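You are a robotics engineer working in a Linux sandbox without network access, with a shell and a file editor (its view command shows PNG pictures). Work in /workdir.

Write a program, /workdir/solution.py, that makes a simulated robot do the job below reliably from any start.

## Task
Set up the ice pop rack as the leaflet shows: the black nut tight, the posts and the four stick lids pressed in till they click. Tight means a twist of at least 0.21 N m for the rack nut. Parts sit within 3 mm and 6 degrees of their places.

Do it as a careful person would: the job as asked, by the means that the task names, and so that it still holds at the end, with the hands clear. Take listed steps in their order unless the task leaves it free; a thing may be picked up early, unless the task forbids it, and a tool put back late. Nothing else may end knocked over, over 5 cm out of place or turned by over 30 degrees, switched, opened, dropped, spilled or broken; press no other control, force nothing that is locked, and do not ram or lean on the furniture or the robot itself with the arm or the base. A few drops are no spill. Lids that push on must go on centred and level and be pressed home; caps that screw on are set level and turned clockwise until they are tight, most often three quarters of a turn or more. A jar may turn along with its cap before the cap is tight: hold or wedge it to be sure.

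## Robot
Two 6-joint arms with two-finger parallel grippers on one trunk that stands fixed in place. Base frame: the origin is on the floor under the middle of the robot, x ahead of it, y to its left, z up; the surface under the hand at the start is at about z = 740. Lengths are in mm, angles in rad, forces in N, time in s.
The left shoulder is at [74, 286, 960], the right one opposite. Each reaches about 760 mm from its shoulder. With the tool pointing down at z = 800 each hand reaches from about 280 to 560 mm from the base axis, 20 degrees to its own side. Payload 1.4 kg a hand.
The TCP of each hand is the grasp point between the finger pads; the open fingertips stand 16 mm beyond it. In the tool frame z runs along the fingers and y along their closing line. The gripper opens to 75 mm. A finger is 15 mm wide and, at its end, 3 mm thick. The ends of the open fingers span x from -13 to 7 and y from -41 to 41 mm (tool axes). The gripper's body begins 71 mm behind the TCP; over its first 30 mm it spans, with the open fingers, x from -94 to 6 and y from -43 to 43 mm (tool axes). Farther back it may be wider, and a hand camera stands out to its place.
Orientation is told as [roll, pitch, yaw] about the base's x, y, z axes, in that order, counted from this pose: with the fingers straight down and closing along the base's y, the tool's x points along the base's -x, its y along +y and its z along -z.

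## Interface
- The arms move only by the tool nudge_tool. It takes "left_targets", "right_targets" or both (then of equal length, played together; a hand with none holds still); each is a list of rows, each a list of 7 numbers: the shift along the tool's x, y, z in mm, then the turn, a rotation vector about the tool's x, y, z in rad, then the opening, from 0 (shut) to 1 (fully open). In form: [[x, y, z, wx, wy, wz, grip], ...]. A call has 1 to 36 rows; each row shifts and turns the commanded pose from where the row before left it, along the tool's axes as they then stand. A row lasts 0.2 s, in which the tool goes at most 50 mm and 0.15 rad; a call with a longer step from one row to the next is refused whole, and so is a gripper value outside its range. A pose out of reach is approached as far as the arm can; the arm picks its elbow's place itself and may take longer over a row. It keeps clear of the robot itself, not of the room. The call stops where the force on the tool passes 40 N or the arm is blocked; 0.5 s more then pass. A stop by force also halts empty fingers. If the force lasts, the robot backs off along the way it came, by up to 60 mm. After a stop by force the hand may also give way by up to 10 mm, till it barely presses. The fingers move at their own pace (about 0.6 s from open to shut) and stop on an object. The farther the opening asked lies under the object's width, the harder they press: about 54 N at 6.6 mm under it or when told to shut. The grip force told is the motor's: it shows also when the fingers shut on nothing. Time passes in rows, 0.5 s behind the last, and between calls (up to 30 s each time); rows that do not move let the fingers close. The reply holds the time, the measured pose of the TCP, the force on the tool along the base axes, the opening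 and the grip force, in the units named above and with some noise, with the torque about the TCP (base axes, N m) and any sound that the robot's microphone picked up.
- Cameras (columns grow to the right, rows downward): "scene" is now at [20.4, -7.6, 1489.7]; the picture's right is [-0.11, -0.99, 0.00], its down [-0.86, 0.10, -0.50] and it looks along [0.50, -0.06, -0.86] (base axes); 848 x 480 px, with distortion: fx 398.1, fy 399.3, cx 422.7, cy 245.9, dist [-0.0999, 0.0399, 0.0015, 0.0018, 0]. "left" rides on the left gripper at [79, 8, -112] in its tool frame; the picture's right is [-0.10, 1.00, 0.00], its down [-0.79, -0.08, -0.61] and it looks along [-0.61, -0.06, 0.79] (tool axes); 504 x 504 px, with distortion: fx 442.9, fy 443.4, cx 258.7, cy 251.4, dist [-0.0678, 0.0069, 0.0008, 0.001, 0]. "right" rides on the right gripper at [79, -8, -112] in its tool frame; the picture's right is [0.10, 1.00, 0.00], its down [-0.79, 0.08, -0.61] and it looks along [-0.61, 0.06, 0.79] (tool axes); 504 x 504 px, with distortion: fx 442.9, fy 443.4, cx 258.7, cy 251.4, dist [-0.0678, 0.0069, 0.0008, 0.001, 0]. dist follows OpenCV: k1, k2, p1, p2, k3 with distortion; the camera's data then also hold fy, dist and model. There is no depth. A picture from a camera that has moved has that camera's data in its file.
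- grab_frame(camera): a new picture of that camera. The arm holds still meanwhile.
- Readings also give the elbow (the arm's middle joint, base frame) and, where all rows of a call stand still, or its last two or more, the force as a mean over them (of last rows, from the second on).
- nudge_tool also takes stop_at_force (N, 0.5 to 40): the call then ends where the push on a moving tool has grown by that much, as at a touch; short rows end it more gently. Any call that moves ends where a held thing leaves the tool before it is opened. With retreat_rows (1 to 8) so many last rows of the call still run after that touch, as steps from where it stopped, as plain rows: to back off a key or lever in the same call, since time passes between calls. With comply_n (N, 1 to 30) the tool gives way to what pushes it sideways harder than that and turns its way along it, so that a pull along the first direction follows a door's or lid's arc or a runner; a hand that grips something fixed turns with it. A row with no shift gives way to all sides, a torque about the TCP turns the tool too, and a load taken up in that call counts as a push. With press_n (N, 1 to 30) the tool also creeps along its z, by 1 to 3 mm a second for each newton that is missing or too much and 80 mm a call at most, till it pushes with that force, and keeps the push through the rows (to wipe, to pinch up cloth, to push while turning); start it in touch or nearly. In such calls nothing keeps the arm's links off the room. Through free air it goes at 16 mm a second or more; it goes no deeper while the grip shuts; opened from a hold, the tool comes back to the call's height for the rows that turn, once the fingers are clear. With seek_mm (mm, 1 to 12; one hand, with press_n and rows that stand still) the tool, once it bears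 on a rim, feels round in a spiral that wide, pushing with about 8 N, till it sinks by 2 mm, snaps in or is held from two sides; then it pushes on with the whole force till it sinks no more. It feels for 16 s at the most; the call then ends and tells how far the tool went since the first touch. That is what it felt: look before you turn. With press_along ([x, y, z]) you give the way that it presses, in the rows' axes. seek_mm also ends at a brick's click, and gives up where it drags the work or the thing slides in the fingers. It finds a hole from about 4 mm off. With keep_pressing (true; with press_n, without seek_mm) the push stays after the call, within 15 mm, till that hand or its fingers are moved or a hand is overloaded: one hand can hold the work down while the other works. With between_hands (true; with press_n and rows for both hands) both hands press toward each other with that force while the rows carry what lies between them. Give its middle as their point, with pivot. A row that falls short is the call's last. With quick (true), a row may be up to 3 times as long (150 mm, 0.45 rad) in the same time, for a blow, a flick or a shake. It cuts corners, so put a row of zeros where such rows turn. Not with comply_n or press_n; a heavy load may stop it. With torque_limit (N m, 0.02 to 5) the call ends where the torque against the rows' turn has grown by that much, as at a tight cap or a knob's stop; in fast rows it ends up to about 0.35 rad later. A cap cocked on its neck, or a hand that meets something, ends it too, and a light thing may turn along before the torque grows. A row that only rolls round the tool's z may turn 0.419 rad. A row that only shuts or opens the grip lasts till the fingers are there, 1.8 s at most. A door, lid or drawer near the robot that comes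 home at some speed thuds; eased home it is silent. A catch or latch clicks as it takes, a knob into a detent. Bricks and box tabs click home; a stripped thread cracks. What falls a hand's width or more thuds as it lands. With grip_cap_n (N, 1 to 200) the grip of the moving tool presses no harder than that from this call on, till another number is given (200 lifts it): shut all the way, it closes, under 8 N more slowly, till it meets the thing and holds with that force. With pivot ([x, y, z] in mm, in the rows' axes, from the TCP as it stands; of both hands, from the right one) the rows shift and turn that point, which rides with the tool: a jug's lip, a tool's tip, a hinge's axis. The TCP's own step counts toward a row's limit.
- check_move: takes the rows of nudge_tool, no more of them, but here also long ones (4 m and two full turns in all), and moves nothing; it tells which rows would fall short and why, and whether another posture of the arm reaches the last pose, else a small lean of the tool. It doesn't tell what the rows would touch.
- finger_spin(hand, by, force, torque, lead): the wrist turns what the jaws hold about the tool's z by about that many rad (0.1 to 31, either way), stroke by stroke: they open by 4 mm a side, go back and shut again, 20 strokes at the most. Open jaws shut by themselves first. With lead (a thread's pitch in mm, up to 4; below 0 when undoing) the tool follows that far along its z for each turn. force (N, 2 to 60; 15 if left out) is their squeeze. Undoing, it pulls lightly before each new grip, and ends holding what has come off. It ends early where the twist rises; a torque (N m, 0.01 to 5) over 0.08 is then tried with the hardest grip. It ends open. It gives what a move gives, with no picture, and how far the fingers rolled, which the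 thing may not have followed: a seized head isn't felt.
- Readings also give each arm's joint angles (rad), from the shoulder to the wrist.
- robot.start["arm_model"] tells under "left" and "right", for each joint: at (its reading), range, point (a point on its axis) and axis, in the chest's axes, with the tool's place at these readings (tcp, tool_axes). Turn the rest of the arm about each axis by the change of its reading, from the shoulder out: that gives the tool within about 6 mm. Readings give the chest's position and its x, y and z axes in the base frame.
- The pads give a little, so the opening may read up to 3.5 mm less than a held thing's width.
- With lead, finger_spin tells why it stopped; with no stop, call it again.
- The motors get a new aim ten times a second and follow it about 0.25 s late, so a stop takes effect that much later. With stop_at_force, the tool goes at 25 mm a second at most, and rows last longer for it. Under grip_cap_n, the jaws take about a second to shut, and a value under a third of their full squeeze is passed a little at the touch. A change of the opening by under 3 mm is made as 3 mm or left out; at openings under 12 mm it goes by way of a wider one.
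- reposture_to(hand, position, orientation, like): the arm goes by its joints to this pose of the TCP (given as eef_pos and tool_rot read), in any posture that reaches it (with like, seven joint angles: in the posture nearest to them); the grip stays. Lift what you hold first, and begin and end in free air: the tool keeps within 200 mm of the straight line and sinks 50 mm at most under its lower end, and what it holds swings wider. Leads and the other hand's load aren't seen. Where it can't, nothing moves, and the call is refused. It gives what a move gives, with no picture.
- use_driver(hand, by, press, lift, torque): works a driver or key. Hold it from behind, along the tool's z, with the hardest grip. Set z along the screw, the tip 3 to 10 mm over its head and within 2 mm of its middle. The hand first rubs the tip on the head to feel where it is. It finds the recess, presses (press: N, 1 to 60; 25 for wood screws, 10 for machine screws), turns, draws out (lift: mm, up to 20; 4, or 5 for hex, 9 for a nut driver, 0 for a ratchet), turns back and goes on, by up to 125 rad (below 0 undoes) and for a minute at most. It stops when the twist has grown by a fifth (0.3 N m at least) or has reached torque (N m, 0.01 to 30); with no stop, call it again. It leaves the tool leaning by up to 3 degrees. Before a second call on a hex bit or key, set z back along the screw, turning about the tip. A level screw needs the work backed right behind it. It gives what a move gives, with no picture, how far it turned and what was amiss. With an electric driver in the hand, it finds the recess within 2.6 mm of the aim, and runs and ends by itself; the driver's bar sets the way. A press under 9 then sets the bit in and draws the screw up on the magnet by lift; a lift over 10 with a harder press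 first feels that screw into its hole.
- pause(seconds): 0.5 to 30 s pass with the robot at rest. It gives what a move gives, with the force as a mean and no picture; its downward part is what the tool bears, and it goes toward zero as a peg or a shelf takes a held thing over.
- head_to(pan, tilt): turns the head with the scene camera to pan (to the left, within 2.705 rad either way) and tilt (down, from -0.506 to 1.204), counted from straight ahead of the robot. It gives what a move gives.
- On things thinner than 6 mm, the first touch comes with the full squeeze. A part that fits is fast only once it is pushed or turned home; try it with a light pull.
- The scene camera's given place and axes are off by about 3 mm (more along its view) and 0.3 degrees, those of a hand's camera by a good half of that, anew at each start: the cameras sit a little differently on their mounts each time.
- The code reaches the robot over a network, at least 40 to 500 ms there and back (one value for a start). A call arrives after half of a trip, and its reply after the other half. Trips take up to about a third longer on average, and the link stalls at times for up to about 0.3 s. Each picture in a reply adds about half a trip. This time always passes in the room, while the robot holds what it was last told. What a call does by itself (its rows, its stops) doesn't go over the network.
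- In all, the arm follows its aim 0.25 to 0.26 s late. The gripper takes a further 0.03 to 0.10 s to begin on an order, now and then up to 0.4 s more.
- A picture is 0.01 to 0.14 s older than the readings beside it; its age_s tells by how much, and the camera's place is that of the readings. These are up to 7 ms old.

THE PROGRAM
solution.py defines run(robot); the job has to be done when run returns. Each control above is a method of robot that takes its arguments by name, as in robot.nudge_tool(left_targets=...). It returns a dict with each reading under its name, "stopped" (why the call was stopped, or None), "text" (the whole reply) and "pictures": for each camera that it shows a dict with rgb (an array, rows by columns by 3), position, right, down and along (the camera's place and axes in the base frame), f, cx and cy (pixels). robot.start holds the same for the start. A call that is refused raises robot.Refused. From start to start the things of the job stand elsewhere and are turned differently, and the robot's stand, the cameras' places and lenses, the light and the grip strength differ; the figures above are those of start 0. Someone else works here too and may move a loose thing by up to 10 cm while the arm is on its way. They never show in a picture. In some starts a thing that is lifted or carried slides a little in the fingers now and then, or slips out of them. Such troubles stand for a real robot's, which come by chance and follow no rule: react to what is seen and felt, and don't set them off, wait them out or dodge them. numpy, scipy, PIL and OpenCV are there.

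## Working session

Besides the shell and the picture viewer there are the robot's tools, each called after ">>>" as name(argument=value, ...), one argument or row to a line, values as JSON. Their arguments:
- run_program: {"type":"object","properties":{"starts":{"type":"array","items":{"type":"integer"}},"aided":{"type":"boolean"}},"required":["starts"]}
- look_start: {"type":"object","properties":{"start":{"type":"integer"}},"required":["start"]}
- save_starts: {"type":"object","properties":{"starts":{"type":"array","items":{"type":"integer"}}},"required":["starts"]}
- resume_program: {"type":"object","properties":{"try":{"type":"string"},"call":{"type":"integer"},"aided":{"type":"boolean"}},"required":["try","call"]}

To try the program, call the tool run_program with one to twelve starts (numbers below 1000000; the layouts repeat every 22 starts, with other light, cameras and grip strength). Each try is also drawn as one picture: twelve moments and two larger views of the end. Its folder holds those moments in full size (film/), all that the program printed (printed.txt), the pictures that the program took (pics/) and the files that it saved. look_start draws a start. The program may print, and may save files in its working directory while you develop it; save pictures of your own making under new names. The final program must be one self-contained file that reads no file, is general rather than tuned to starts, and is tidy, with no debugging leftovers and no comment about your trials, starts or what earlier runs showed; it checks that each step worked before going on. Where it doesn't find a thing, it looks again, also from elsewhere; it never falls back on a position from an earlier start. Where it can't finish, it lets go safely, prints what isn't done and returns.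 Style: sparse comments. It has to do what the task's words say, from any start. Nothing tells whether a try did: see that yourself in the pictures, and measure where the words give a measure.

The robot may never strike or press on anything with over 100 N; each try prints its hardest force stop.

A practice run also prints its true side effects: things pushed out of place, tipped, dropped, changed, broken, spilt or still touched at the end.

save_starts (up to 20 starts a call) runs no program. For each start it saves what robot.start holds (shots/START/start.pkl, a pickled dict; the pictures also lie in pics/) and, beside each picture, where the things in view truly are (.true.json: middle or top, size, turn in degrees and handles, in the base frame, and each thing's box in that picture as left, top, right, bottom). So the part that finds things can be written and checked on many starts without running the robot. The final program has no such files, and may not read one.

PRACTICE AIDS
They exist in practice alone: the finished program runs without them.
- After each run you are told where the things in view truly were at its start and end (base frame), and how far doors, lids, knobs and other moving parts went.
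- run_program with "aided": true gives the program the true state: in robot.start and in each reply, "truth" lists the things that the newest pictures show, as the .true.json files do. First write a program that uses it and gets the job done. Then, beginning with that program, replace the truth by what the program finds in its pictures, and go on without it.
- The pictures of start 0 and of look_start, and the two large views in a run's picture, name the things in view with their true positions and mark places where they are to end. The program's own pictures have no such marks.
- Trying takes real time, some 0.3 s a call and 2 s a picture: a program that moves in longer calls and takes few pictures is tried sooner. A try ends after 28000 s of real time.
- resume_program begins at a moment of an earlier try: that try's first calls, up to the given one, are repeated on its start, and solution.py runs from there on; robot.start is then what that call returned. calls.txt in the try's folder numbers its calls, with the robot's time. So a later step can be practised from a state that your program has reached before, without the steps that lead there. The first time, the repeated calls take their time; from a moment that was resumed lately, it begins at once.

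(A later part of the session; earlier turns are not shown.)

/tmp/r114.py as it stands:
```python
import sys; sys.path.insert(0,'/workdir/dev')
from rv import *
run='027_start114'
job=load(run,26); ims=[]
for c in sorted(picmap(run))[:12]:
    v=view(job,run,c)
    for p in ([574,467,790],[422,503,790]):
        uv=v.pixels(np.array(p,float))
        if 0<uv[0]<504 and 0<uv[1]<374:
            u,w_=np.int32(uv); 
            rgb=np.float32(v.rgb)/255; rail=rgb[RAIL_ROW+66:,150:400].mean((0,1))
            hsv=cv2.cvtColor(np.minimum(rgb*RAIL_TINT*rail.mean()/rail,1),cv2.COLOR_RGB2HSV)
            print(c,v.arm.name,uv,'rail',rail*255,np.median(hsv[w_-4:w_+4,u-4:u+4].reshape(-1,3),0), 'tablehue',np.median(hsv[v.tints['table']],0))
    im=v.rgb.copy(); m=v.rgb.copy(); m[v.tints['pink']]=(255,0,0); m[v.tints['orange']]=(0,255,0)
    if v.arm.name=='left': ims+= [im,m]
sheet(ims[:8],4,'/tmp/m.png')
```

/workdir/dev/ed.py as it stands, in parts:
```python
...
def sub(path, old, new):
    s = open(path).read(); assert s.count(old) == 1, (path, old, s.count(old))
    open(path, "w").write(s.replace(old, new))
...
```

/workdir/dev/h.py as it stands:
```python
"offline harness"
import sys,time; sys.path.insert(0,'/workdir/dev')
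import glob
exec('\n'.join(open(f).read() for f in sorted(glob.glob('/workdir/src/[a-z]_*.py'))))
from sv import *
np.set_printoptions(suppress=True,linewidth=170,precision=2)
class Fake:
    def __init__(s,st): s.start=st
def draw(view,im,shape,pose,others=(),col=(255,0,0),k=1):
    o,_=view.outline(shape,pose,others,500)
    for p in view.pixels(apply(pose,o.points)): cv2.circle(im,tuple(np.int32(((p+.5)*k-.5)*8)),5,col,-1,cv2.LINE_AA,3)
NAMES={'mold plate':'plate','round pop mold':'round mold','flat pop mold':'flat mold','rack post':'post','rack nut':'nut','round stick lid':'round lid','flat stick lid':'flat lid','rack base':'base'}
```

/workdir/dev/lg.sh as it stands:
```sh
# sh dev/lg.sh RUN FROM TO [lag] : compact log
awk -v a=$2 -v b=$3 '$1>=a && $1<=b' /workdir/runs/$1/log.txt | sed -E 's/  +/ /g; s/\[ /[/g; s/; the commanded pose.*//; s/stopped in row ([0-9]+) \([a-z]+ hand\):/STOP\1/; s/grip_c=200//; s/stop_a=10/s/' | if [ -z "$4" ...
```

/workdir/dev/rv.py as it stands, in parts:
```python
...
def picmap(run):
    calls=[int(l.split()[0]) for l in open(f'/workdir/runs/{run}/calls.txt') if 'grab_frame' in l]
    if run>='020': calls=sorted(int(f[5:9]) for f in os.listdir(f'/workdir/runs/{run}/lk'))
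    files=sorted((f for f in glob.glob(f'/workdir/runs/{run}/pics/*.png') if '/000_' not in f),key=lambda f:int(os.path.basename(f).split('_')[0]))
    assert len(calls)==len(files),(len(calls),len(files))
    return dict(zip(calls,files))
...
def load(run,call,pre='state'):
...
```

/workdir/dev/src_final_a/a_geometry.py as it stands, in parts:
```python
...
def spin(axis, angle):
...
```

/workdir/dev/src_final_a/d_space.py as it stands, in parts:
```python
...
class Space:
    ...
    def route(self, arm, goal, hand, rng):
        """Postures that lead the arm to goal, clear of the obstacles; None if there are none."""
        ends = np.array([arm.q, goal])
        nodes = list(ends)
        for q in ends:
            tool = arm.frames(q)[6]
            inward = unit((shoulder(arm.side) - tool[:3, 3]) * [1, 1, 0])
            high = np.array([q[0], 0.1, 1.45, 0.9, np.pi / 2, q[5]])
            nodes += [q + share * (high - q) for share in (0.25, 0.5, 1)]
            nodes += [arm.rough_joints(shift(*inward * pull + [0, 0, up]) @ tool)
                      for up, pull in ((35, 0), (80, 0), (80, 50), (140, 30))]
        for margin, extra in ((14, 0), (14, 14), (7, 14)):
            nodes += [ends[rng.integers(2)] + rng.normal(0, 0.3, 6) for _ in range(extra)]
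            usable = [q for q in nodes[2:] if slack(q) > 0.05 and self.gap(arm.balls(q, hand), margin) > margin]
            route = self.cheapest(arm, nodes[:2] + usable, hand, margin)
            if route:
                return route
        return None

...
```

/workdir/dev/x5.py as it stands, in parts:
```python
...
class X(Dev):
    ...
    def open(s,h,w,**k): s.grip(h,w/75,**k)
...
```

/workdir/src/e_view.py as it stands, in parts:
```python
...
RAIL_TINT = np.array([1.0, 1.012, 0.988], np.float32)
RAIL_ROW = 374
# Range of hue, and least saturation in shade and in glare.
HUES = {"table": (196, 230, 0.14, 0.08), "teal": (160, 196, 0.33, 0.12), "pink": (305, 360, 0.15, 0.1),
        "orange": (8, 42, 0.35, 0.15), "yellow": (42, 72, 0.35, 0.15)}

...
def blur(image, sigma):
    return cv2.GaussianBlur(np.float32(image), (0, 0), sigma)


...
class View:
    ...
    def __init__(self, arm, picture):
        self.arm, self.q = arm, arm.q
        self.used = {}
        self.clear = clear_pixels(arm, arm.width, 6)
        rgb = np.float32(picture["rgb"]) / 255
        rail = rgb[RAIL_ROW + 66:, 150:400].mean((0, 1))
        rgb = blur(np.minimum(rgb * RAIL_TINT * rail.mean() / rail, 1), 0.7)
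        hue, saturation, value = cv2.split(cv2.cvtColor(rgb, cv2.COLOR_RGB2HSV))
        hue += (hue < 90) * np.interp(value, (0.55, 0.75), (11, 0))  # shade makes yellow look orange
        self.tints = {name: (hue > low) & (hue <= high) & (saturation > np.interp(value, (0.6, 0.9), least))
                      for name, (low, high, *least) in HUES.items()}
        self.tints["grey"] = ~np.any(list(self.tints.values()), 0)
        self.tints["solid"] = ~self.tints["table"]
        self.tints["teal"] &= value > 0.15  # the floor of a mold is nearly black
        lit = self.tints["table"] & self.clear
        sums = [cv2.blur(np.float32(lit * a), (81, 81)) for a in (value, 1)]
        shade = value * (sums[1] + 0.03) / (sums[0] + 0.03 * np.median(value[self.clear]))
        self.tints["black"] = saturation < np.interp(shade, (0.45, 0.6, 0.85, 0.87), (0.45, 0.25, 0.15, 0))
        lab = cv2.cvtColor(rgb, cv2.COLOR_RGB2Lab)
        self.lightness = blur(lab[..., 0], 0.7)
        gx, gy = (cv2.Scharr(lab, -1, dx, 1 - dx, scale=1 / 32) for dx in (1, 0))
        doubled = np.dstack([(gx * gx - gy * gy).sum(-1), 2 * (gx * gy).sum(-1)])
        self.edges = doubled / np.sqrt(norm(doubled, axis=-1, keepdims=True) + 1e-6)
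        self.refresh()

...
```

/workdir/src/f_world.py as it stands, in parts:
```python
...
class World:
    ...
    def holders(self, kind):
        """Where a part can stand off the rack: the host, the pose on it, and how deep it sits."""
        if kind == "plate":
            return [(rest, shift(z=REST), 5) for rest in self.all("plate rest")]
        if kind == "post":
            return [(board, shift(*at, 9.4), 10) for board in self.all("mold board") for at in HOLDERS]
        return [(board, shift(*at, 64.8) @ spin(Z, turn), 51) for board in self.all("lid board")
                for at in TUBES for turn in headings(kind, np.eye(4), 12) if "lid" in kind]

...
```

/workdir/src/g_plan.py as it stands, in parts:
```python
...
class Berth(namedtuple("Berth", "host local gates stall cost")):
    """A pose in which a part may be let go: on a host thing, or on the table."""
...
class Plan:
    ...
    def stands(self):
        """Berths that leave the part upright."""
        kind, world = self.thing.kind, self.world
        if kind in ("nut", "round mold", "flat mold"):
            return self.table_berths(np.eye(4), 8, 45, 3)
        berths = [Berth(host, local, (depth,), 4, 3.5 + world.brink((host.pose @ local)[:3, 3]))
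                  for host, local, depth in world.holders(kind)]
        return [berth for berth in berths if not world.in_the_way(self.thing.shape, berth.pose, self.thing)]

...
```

View /tmp/m.png

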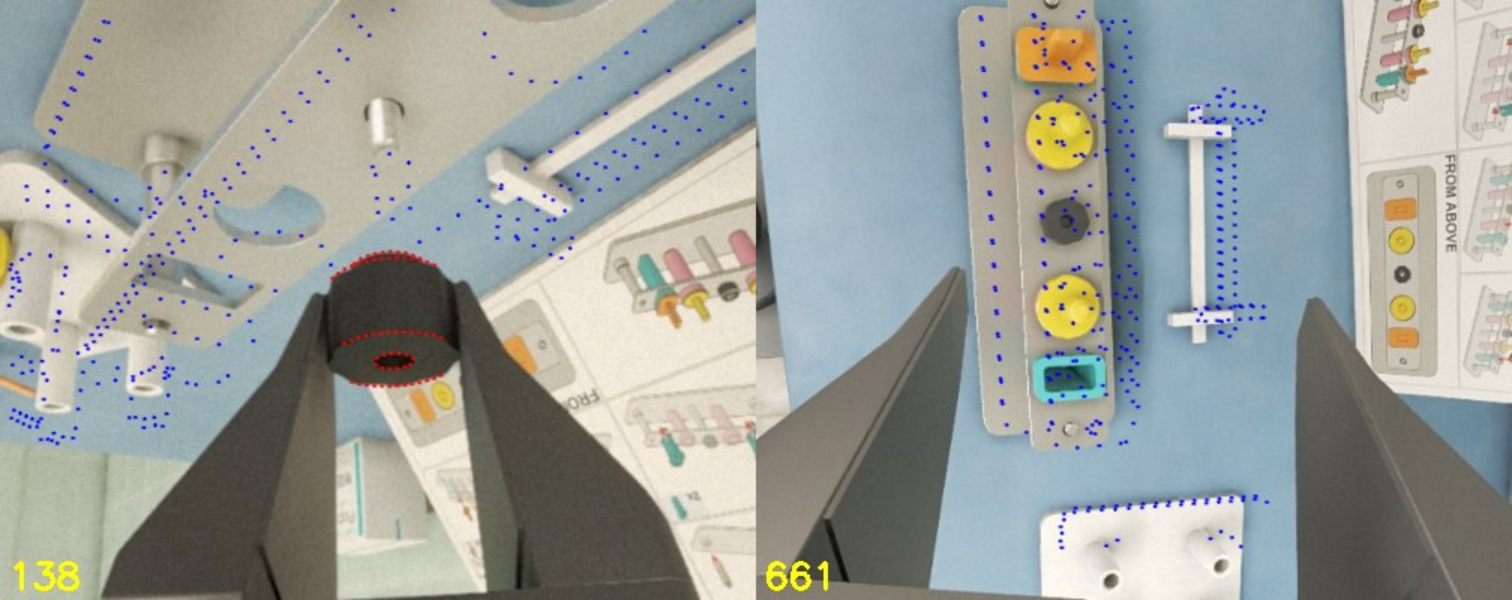

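```bash
cd /workdir/dev; python - <<'EOF'
from rv import *
for run,c in (('027_start115',138),('021_start29',661)):
    pm=picmap(run); ages={k:json.load(open(f[:-3]+'json')).get('age_s') for k,f in pm.items()}
    print(run,ages[c],np.percentile([a for a in ages.values() if a is not None],[0,50,90,100]) if ages[c] else json.load(open(pm[c][:-3]+'json')).keys())
EOF
cd ..; sed -n 135,140p runs/027_start115/calls.txt; W=200 sh dev/lg.sh 027_start115 137 137 lag;  W=200 sh dev/lg.sh 021_start29 659 664 lag; grep -h "^ *66[01] " runs/021_start29/calls.txt
```

```text
027_start115 0.038 [0.02 0.04 0.05 0.05]
021_start29 0.1 [0.09 0.11 0.12 0.13]
135 248.3 s nudge_tool
136 248.4 s grab_frame
137 252.6 s nudge_tool
138 252.7 s grab_frame
139 255.5 s nudge_tool
140 256.3 s nudge_tool
137 252.6 - l 14 at [516. -50.6 883.6] lag [1.4 1.7 -0.6] [0.1 0.1 0.4] F [-0.7 0.5 0.2] Tz 0.01 w 28.6 held [519.3 -53.5 862.7] 
137 252.6 J.lower left base[520.7 -51.8 840.1] l0
659 1293.6 look 0.1s
660 1295.7 - r 11 at [357.1 -92.7 1133.5] lag [-77.7 -161.1 -164.3] [23. 19.2 -24.5] F [1. 0. 1.] Tz -0.01 w 75.0 
661 1295.7 look 0.6s BAD base 0.06/0.92
662 1297.8 - r 22 at [419.1 -103.5 1188.6] lag [-223.3 -363.8 -170.1] [-48.5 -6.9 77.3] F [-2.1 0.4 -1.6] Tz -0.07 w 75.0 
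663 1297.8 look 0.1s base 0.79 d2.2; lid board 0.65 d1.2;
664 1299.9 - r 22 at [398.2 -252.5 1125.4] lag [89.8 -49.8 -180.6] [-51.9 -17.8 164.7] F [1.5 0.1 1.5] Tz 0.00 w 75.0 
660 1295.7 s nudge_tool
661 1295.8 s grab_frame
```

```bash
cd /workdir/dev; cat ed.py; cp -r ../src src_027; cat > e40.py <<'EOF'
from ed import *
E='/workdir/src/e_view.py'; F='/workdir/src/f_world.py'; G='/workdir/src/g_plan.py'; H='/workdir/src/h_job.py'; D='/workdir/src/d_space.py'
sub(E,'''# Range of hue, and least saturation in shade and in glare.
HUES = {"table": (196, 230, 0.14, 0.08), "teal": (160, 196, 0.33, 0.12), "pink": (305, 360, 0.15, 0.1),
        "orange": (8, 42, 0.35, 0.15), "yellow": (42, 72, 0.35, 0.15)}''',
'''# Range of hue, and least saturation in shade, in glare and where the picture is burnt out.
HUES = {"table": (196, 230, 0.14, 0.08, 0.08), "teal": (160, 196, 0.33, 0.12, 0.12),
        "pink": (270, 360, 0.15, 0.11, 0.04), "orange": (8, 42, 0.35, 0.15, 0.15), "yellow": (42, 72, 0.35, 0.15, 0.15)}''')
sub(E,'''        rgb = blur(np.minimum(rgb * RAIL_TINT * rail.mean() / rail, 1), 0.7)
''','''        cast = (RAIL_TINT * rail.mean() / rail - 1) * np.minimum(8 * (1 - rgb), 1)
        rgb = blur(np.minimum(rgb * (1 + cast), 1), 0.7)
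''')
sub(E,'''        hue += (hue < 90) * np.interp(value, (0.55, 0.75), (11, 0))  # shade makes yellow look orange
''','''        # Shade makes yellow look orange, and strong light makes orange look yellow.
        hue += (hue < 90) * (np.interp(value, (0.55, 0.75), (11, 0)) - np.interp(rgb[..., 1], (0.65, 0.97), (0, 13)))
''')
sub(E,'np.interp(value, (0.6, 0.9), least)','np.interp(value, (0.6, 0.9, 1), least)')
sub(D,'((14, 0), (14, 14), (7, 14))','((36, 0), (24, 0), (14, 0), (14, 14), (7, 14))')
sub(F,'spin(Z, turn), 51) for board','spin(Z, turn), 48) for board')
sub(G,'''Berth(host, local, (depth,), 4, 3.5''','''Berth(host, local, (depth,), max(depth - 20, 4), 3.5''')
EOF
python e40.py; sed -i 's/if v.arm.name==.left.: ims/if v.arm.name=="left": ims/' /tmp/r114.py; python /tmp/r114.py >/dev/null
```

```text
B, C, D, E, F, G, H = ["/workdir/src/%s.py" % n for n in "b_shapes c_arm d_space e_view f_world g_plan h_job".split()]
A = "/workdir/src/a_geometry.py"
def sub(path, old, new):
    s = open(path).read(); assert s.count(old) == 1, (path, old, s.count(old))
    open(path, "w").write(s.replace(old, new))
def cut(path, start, end, new):
    s = open(path).read(); assert s.count(start) == 1, (start, s.count(start)); a = s.index(start); b = s.index(end, a) if end else len(s)
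    open(path, "w").write(s[:a] + new + s[b:])
```

View /tmp/m.png

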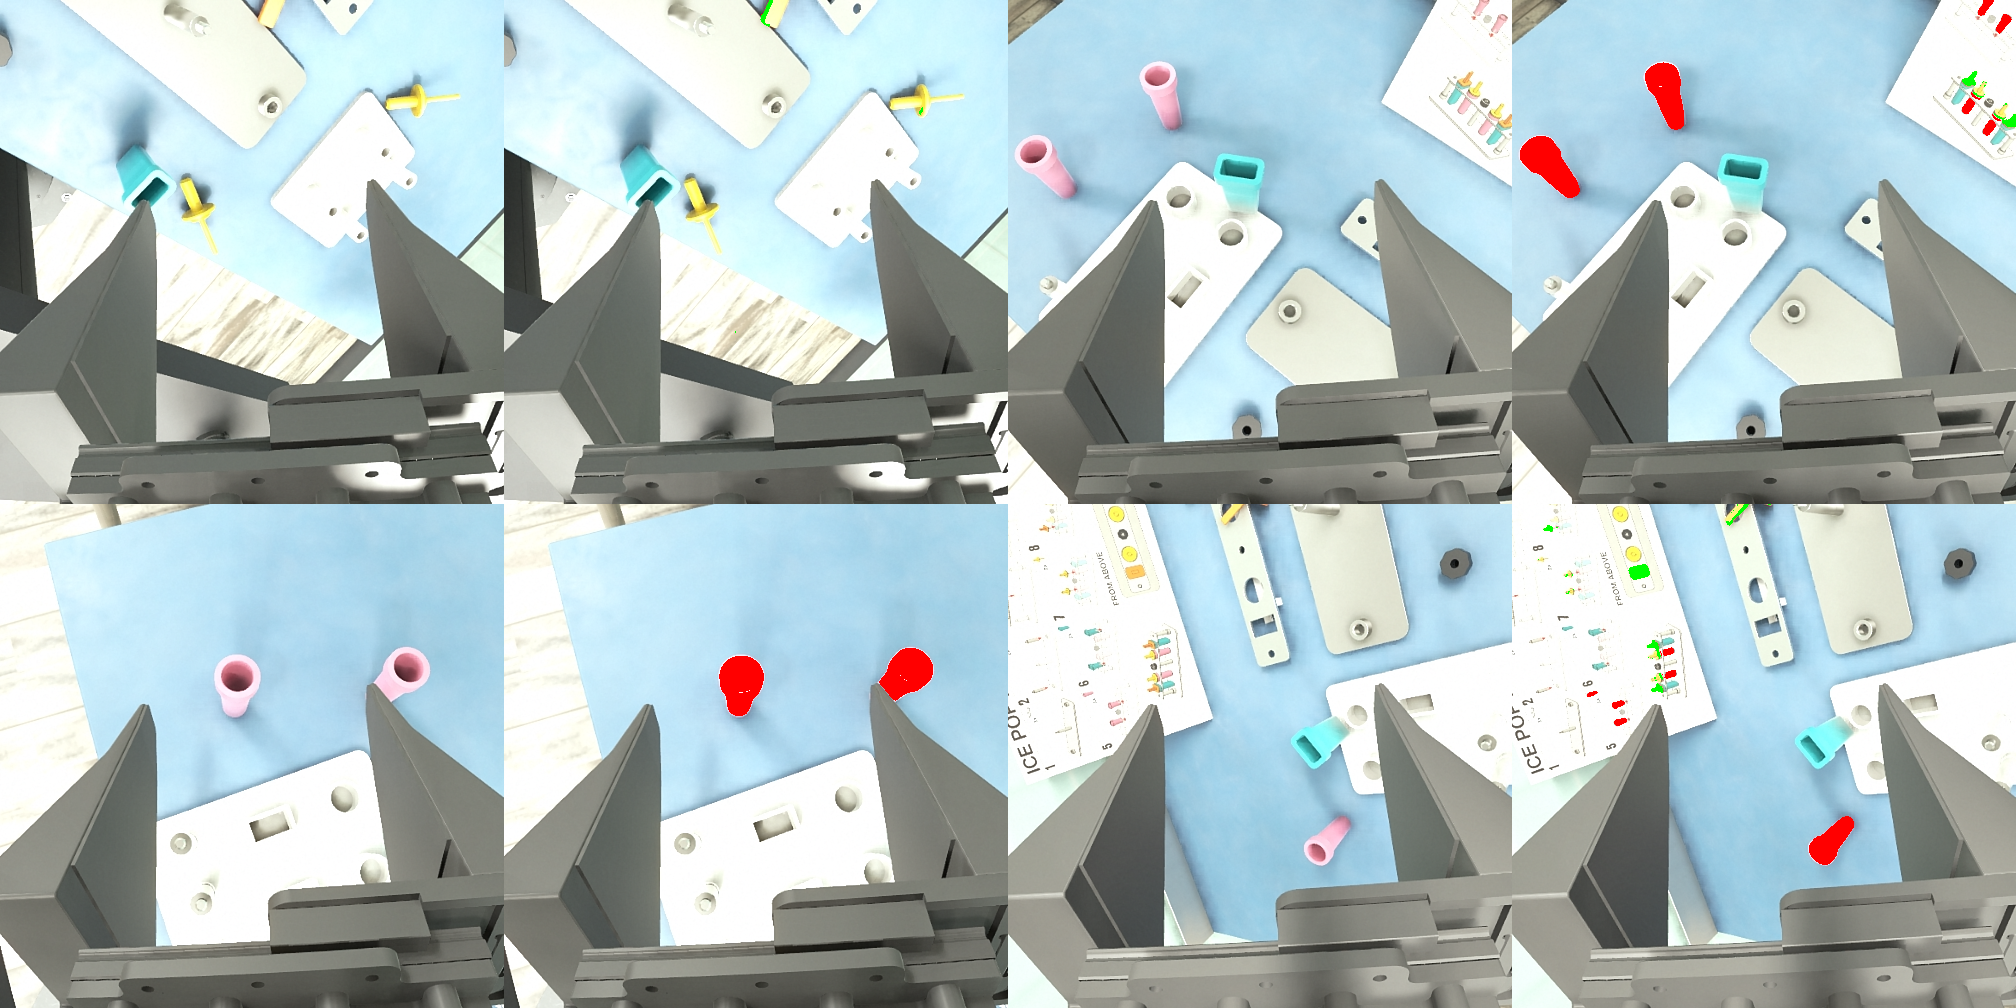

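```bash
cd /workdir; wc -l src/*; ls dev; ls
```

```text
   174 src/a_geometry.py
   256 src/b_shapes.py
   242 src/c_arm.py
   116 src/d_space.py
   334 src/e_view.py
   550 src/f_world.py
   264 src/g_plan.py
   507 src/h_job.py
  2443 total
a.png
armfit.py
b.png
ba.py
ba2.py
build.sh
c1.py
c2.py
cal2.py
cal3.py
cal4.py
cal5.py
caldata.pkl
calfix.py
cx.py
cx2.py
drops.py
e2.py
e3.py
e4.py
e40.py
e5.py
ed.py
edges0.pkl
edges10.pkl
exp1.py
exp2.py
exp3.py
exp4.py
exp5.py
exp6.py
f5.py
far.py
final_a.py
g1.py
g2.py
geo.py
h.py
held.py
held0.pkl
held1.pkl
k1.py
k2.py
k_a.pkl
k_b.pkl
kin.py
kin0.py
lag.py
lg.sh
m1.py
m2.py
m3.py
m4.py
mk.sh
mont.py
mot0.py
n1.py
n2.py
n5.py
o0.txt
o1.txt
p1.py
p2.py
p3.py
p4.py
par.sh
pm.py
px0.pkl
px10.pkl
q1.py
q2.py
q3.py
q4.py
r1.py
r10.py
r2.py
r3.py
r4.py
r5.py
r6.py
r7.py
r7s.py
r8.py
r9.py
rv.py
s1.py
s2.py
s3.py
s4.py
s5.py
s6.py
s7.py
s8.py
sh1.py
sh2.py
sh3.py
sl.py
src_027
src_final_a
sv.py
t.py
t1.py
t1.txt
t100.py
t100b.py
t101.py
t105.py
t2.py
t3.py
t4.py
t5.py
t6.py
t7.py
t8.py
t9.py
tail.py
truth.py
v1.py
v10.py
v2.py
v3.py
v4.py
v5.py
v6.py
v7.py
v8.py
v9.py
vis0.py
w0.pkl
w1.pkl
w10.pkl
w11.pkl
w12.pkl
w13.pkl
w14.pkl
w15.pkl
w16.pkl
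w17.pkl
w18.pkl
w19.pkl
w2.pkl
w3.pkl
w4.pkl
w5.pkl
w6.pkl
w7.pkl
w8.pkl
w9.pkl
x1.py
x5.py
x9.py
x_look.py
x_nut.py
x_short.py
__pycache__
dev
log.txt
pics
runs
shots
solution.py
src
start0
```

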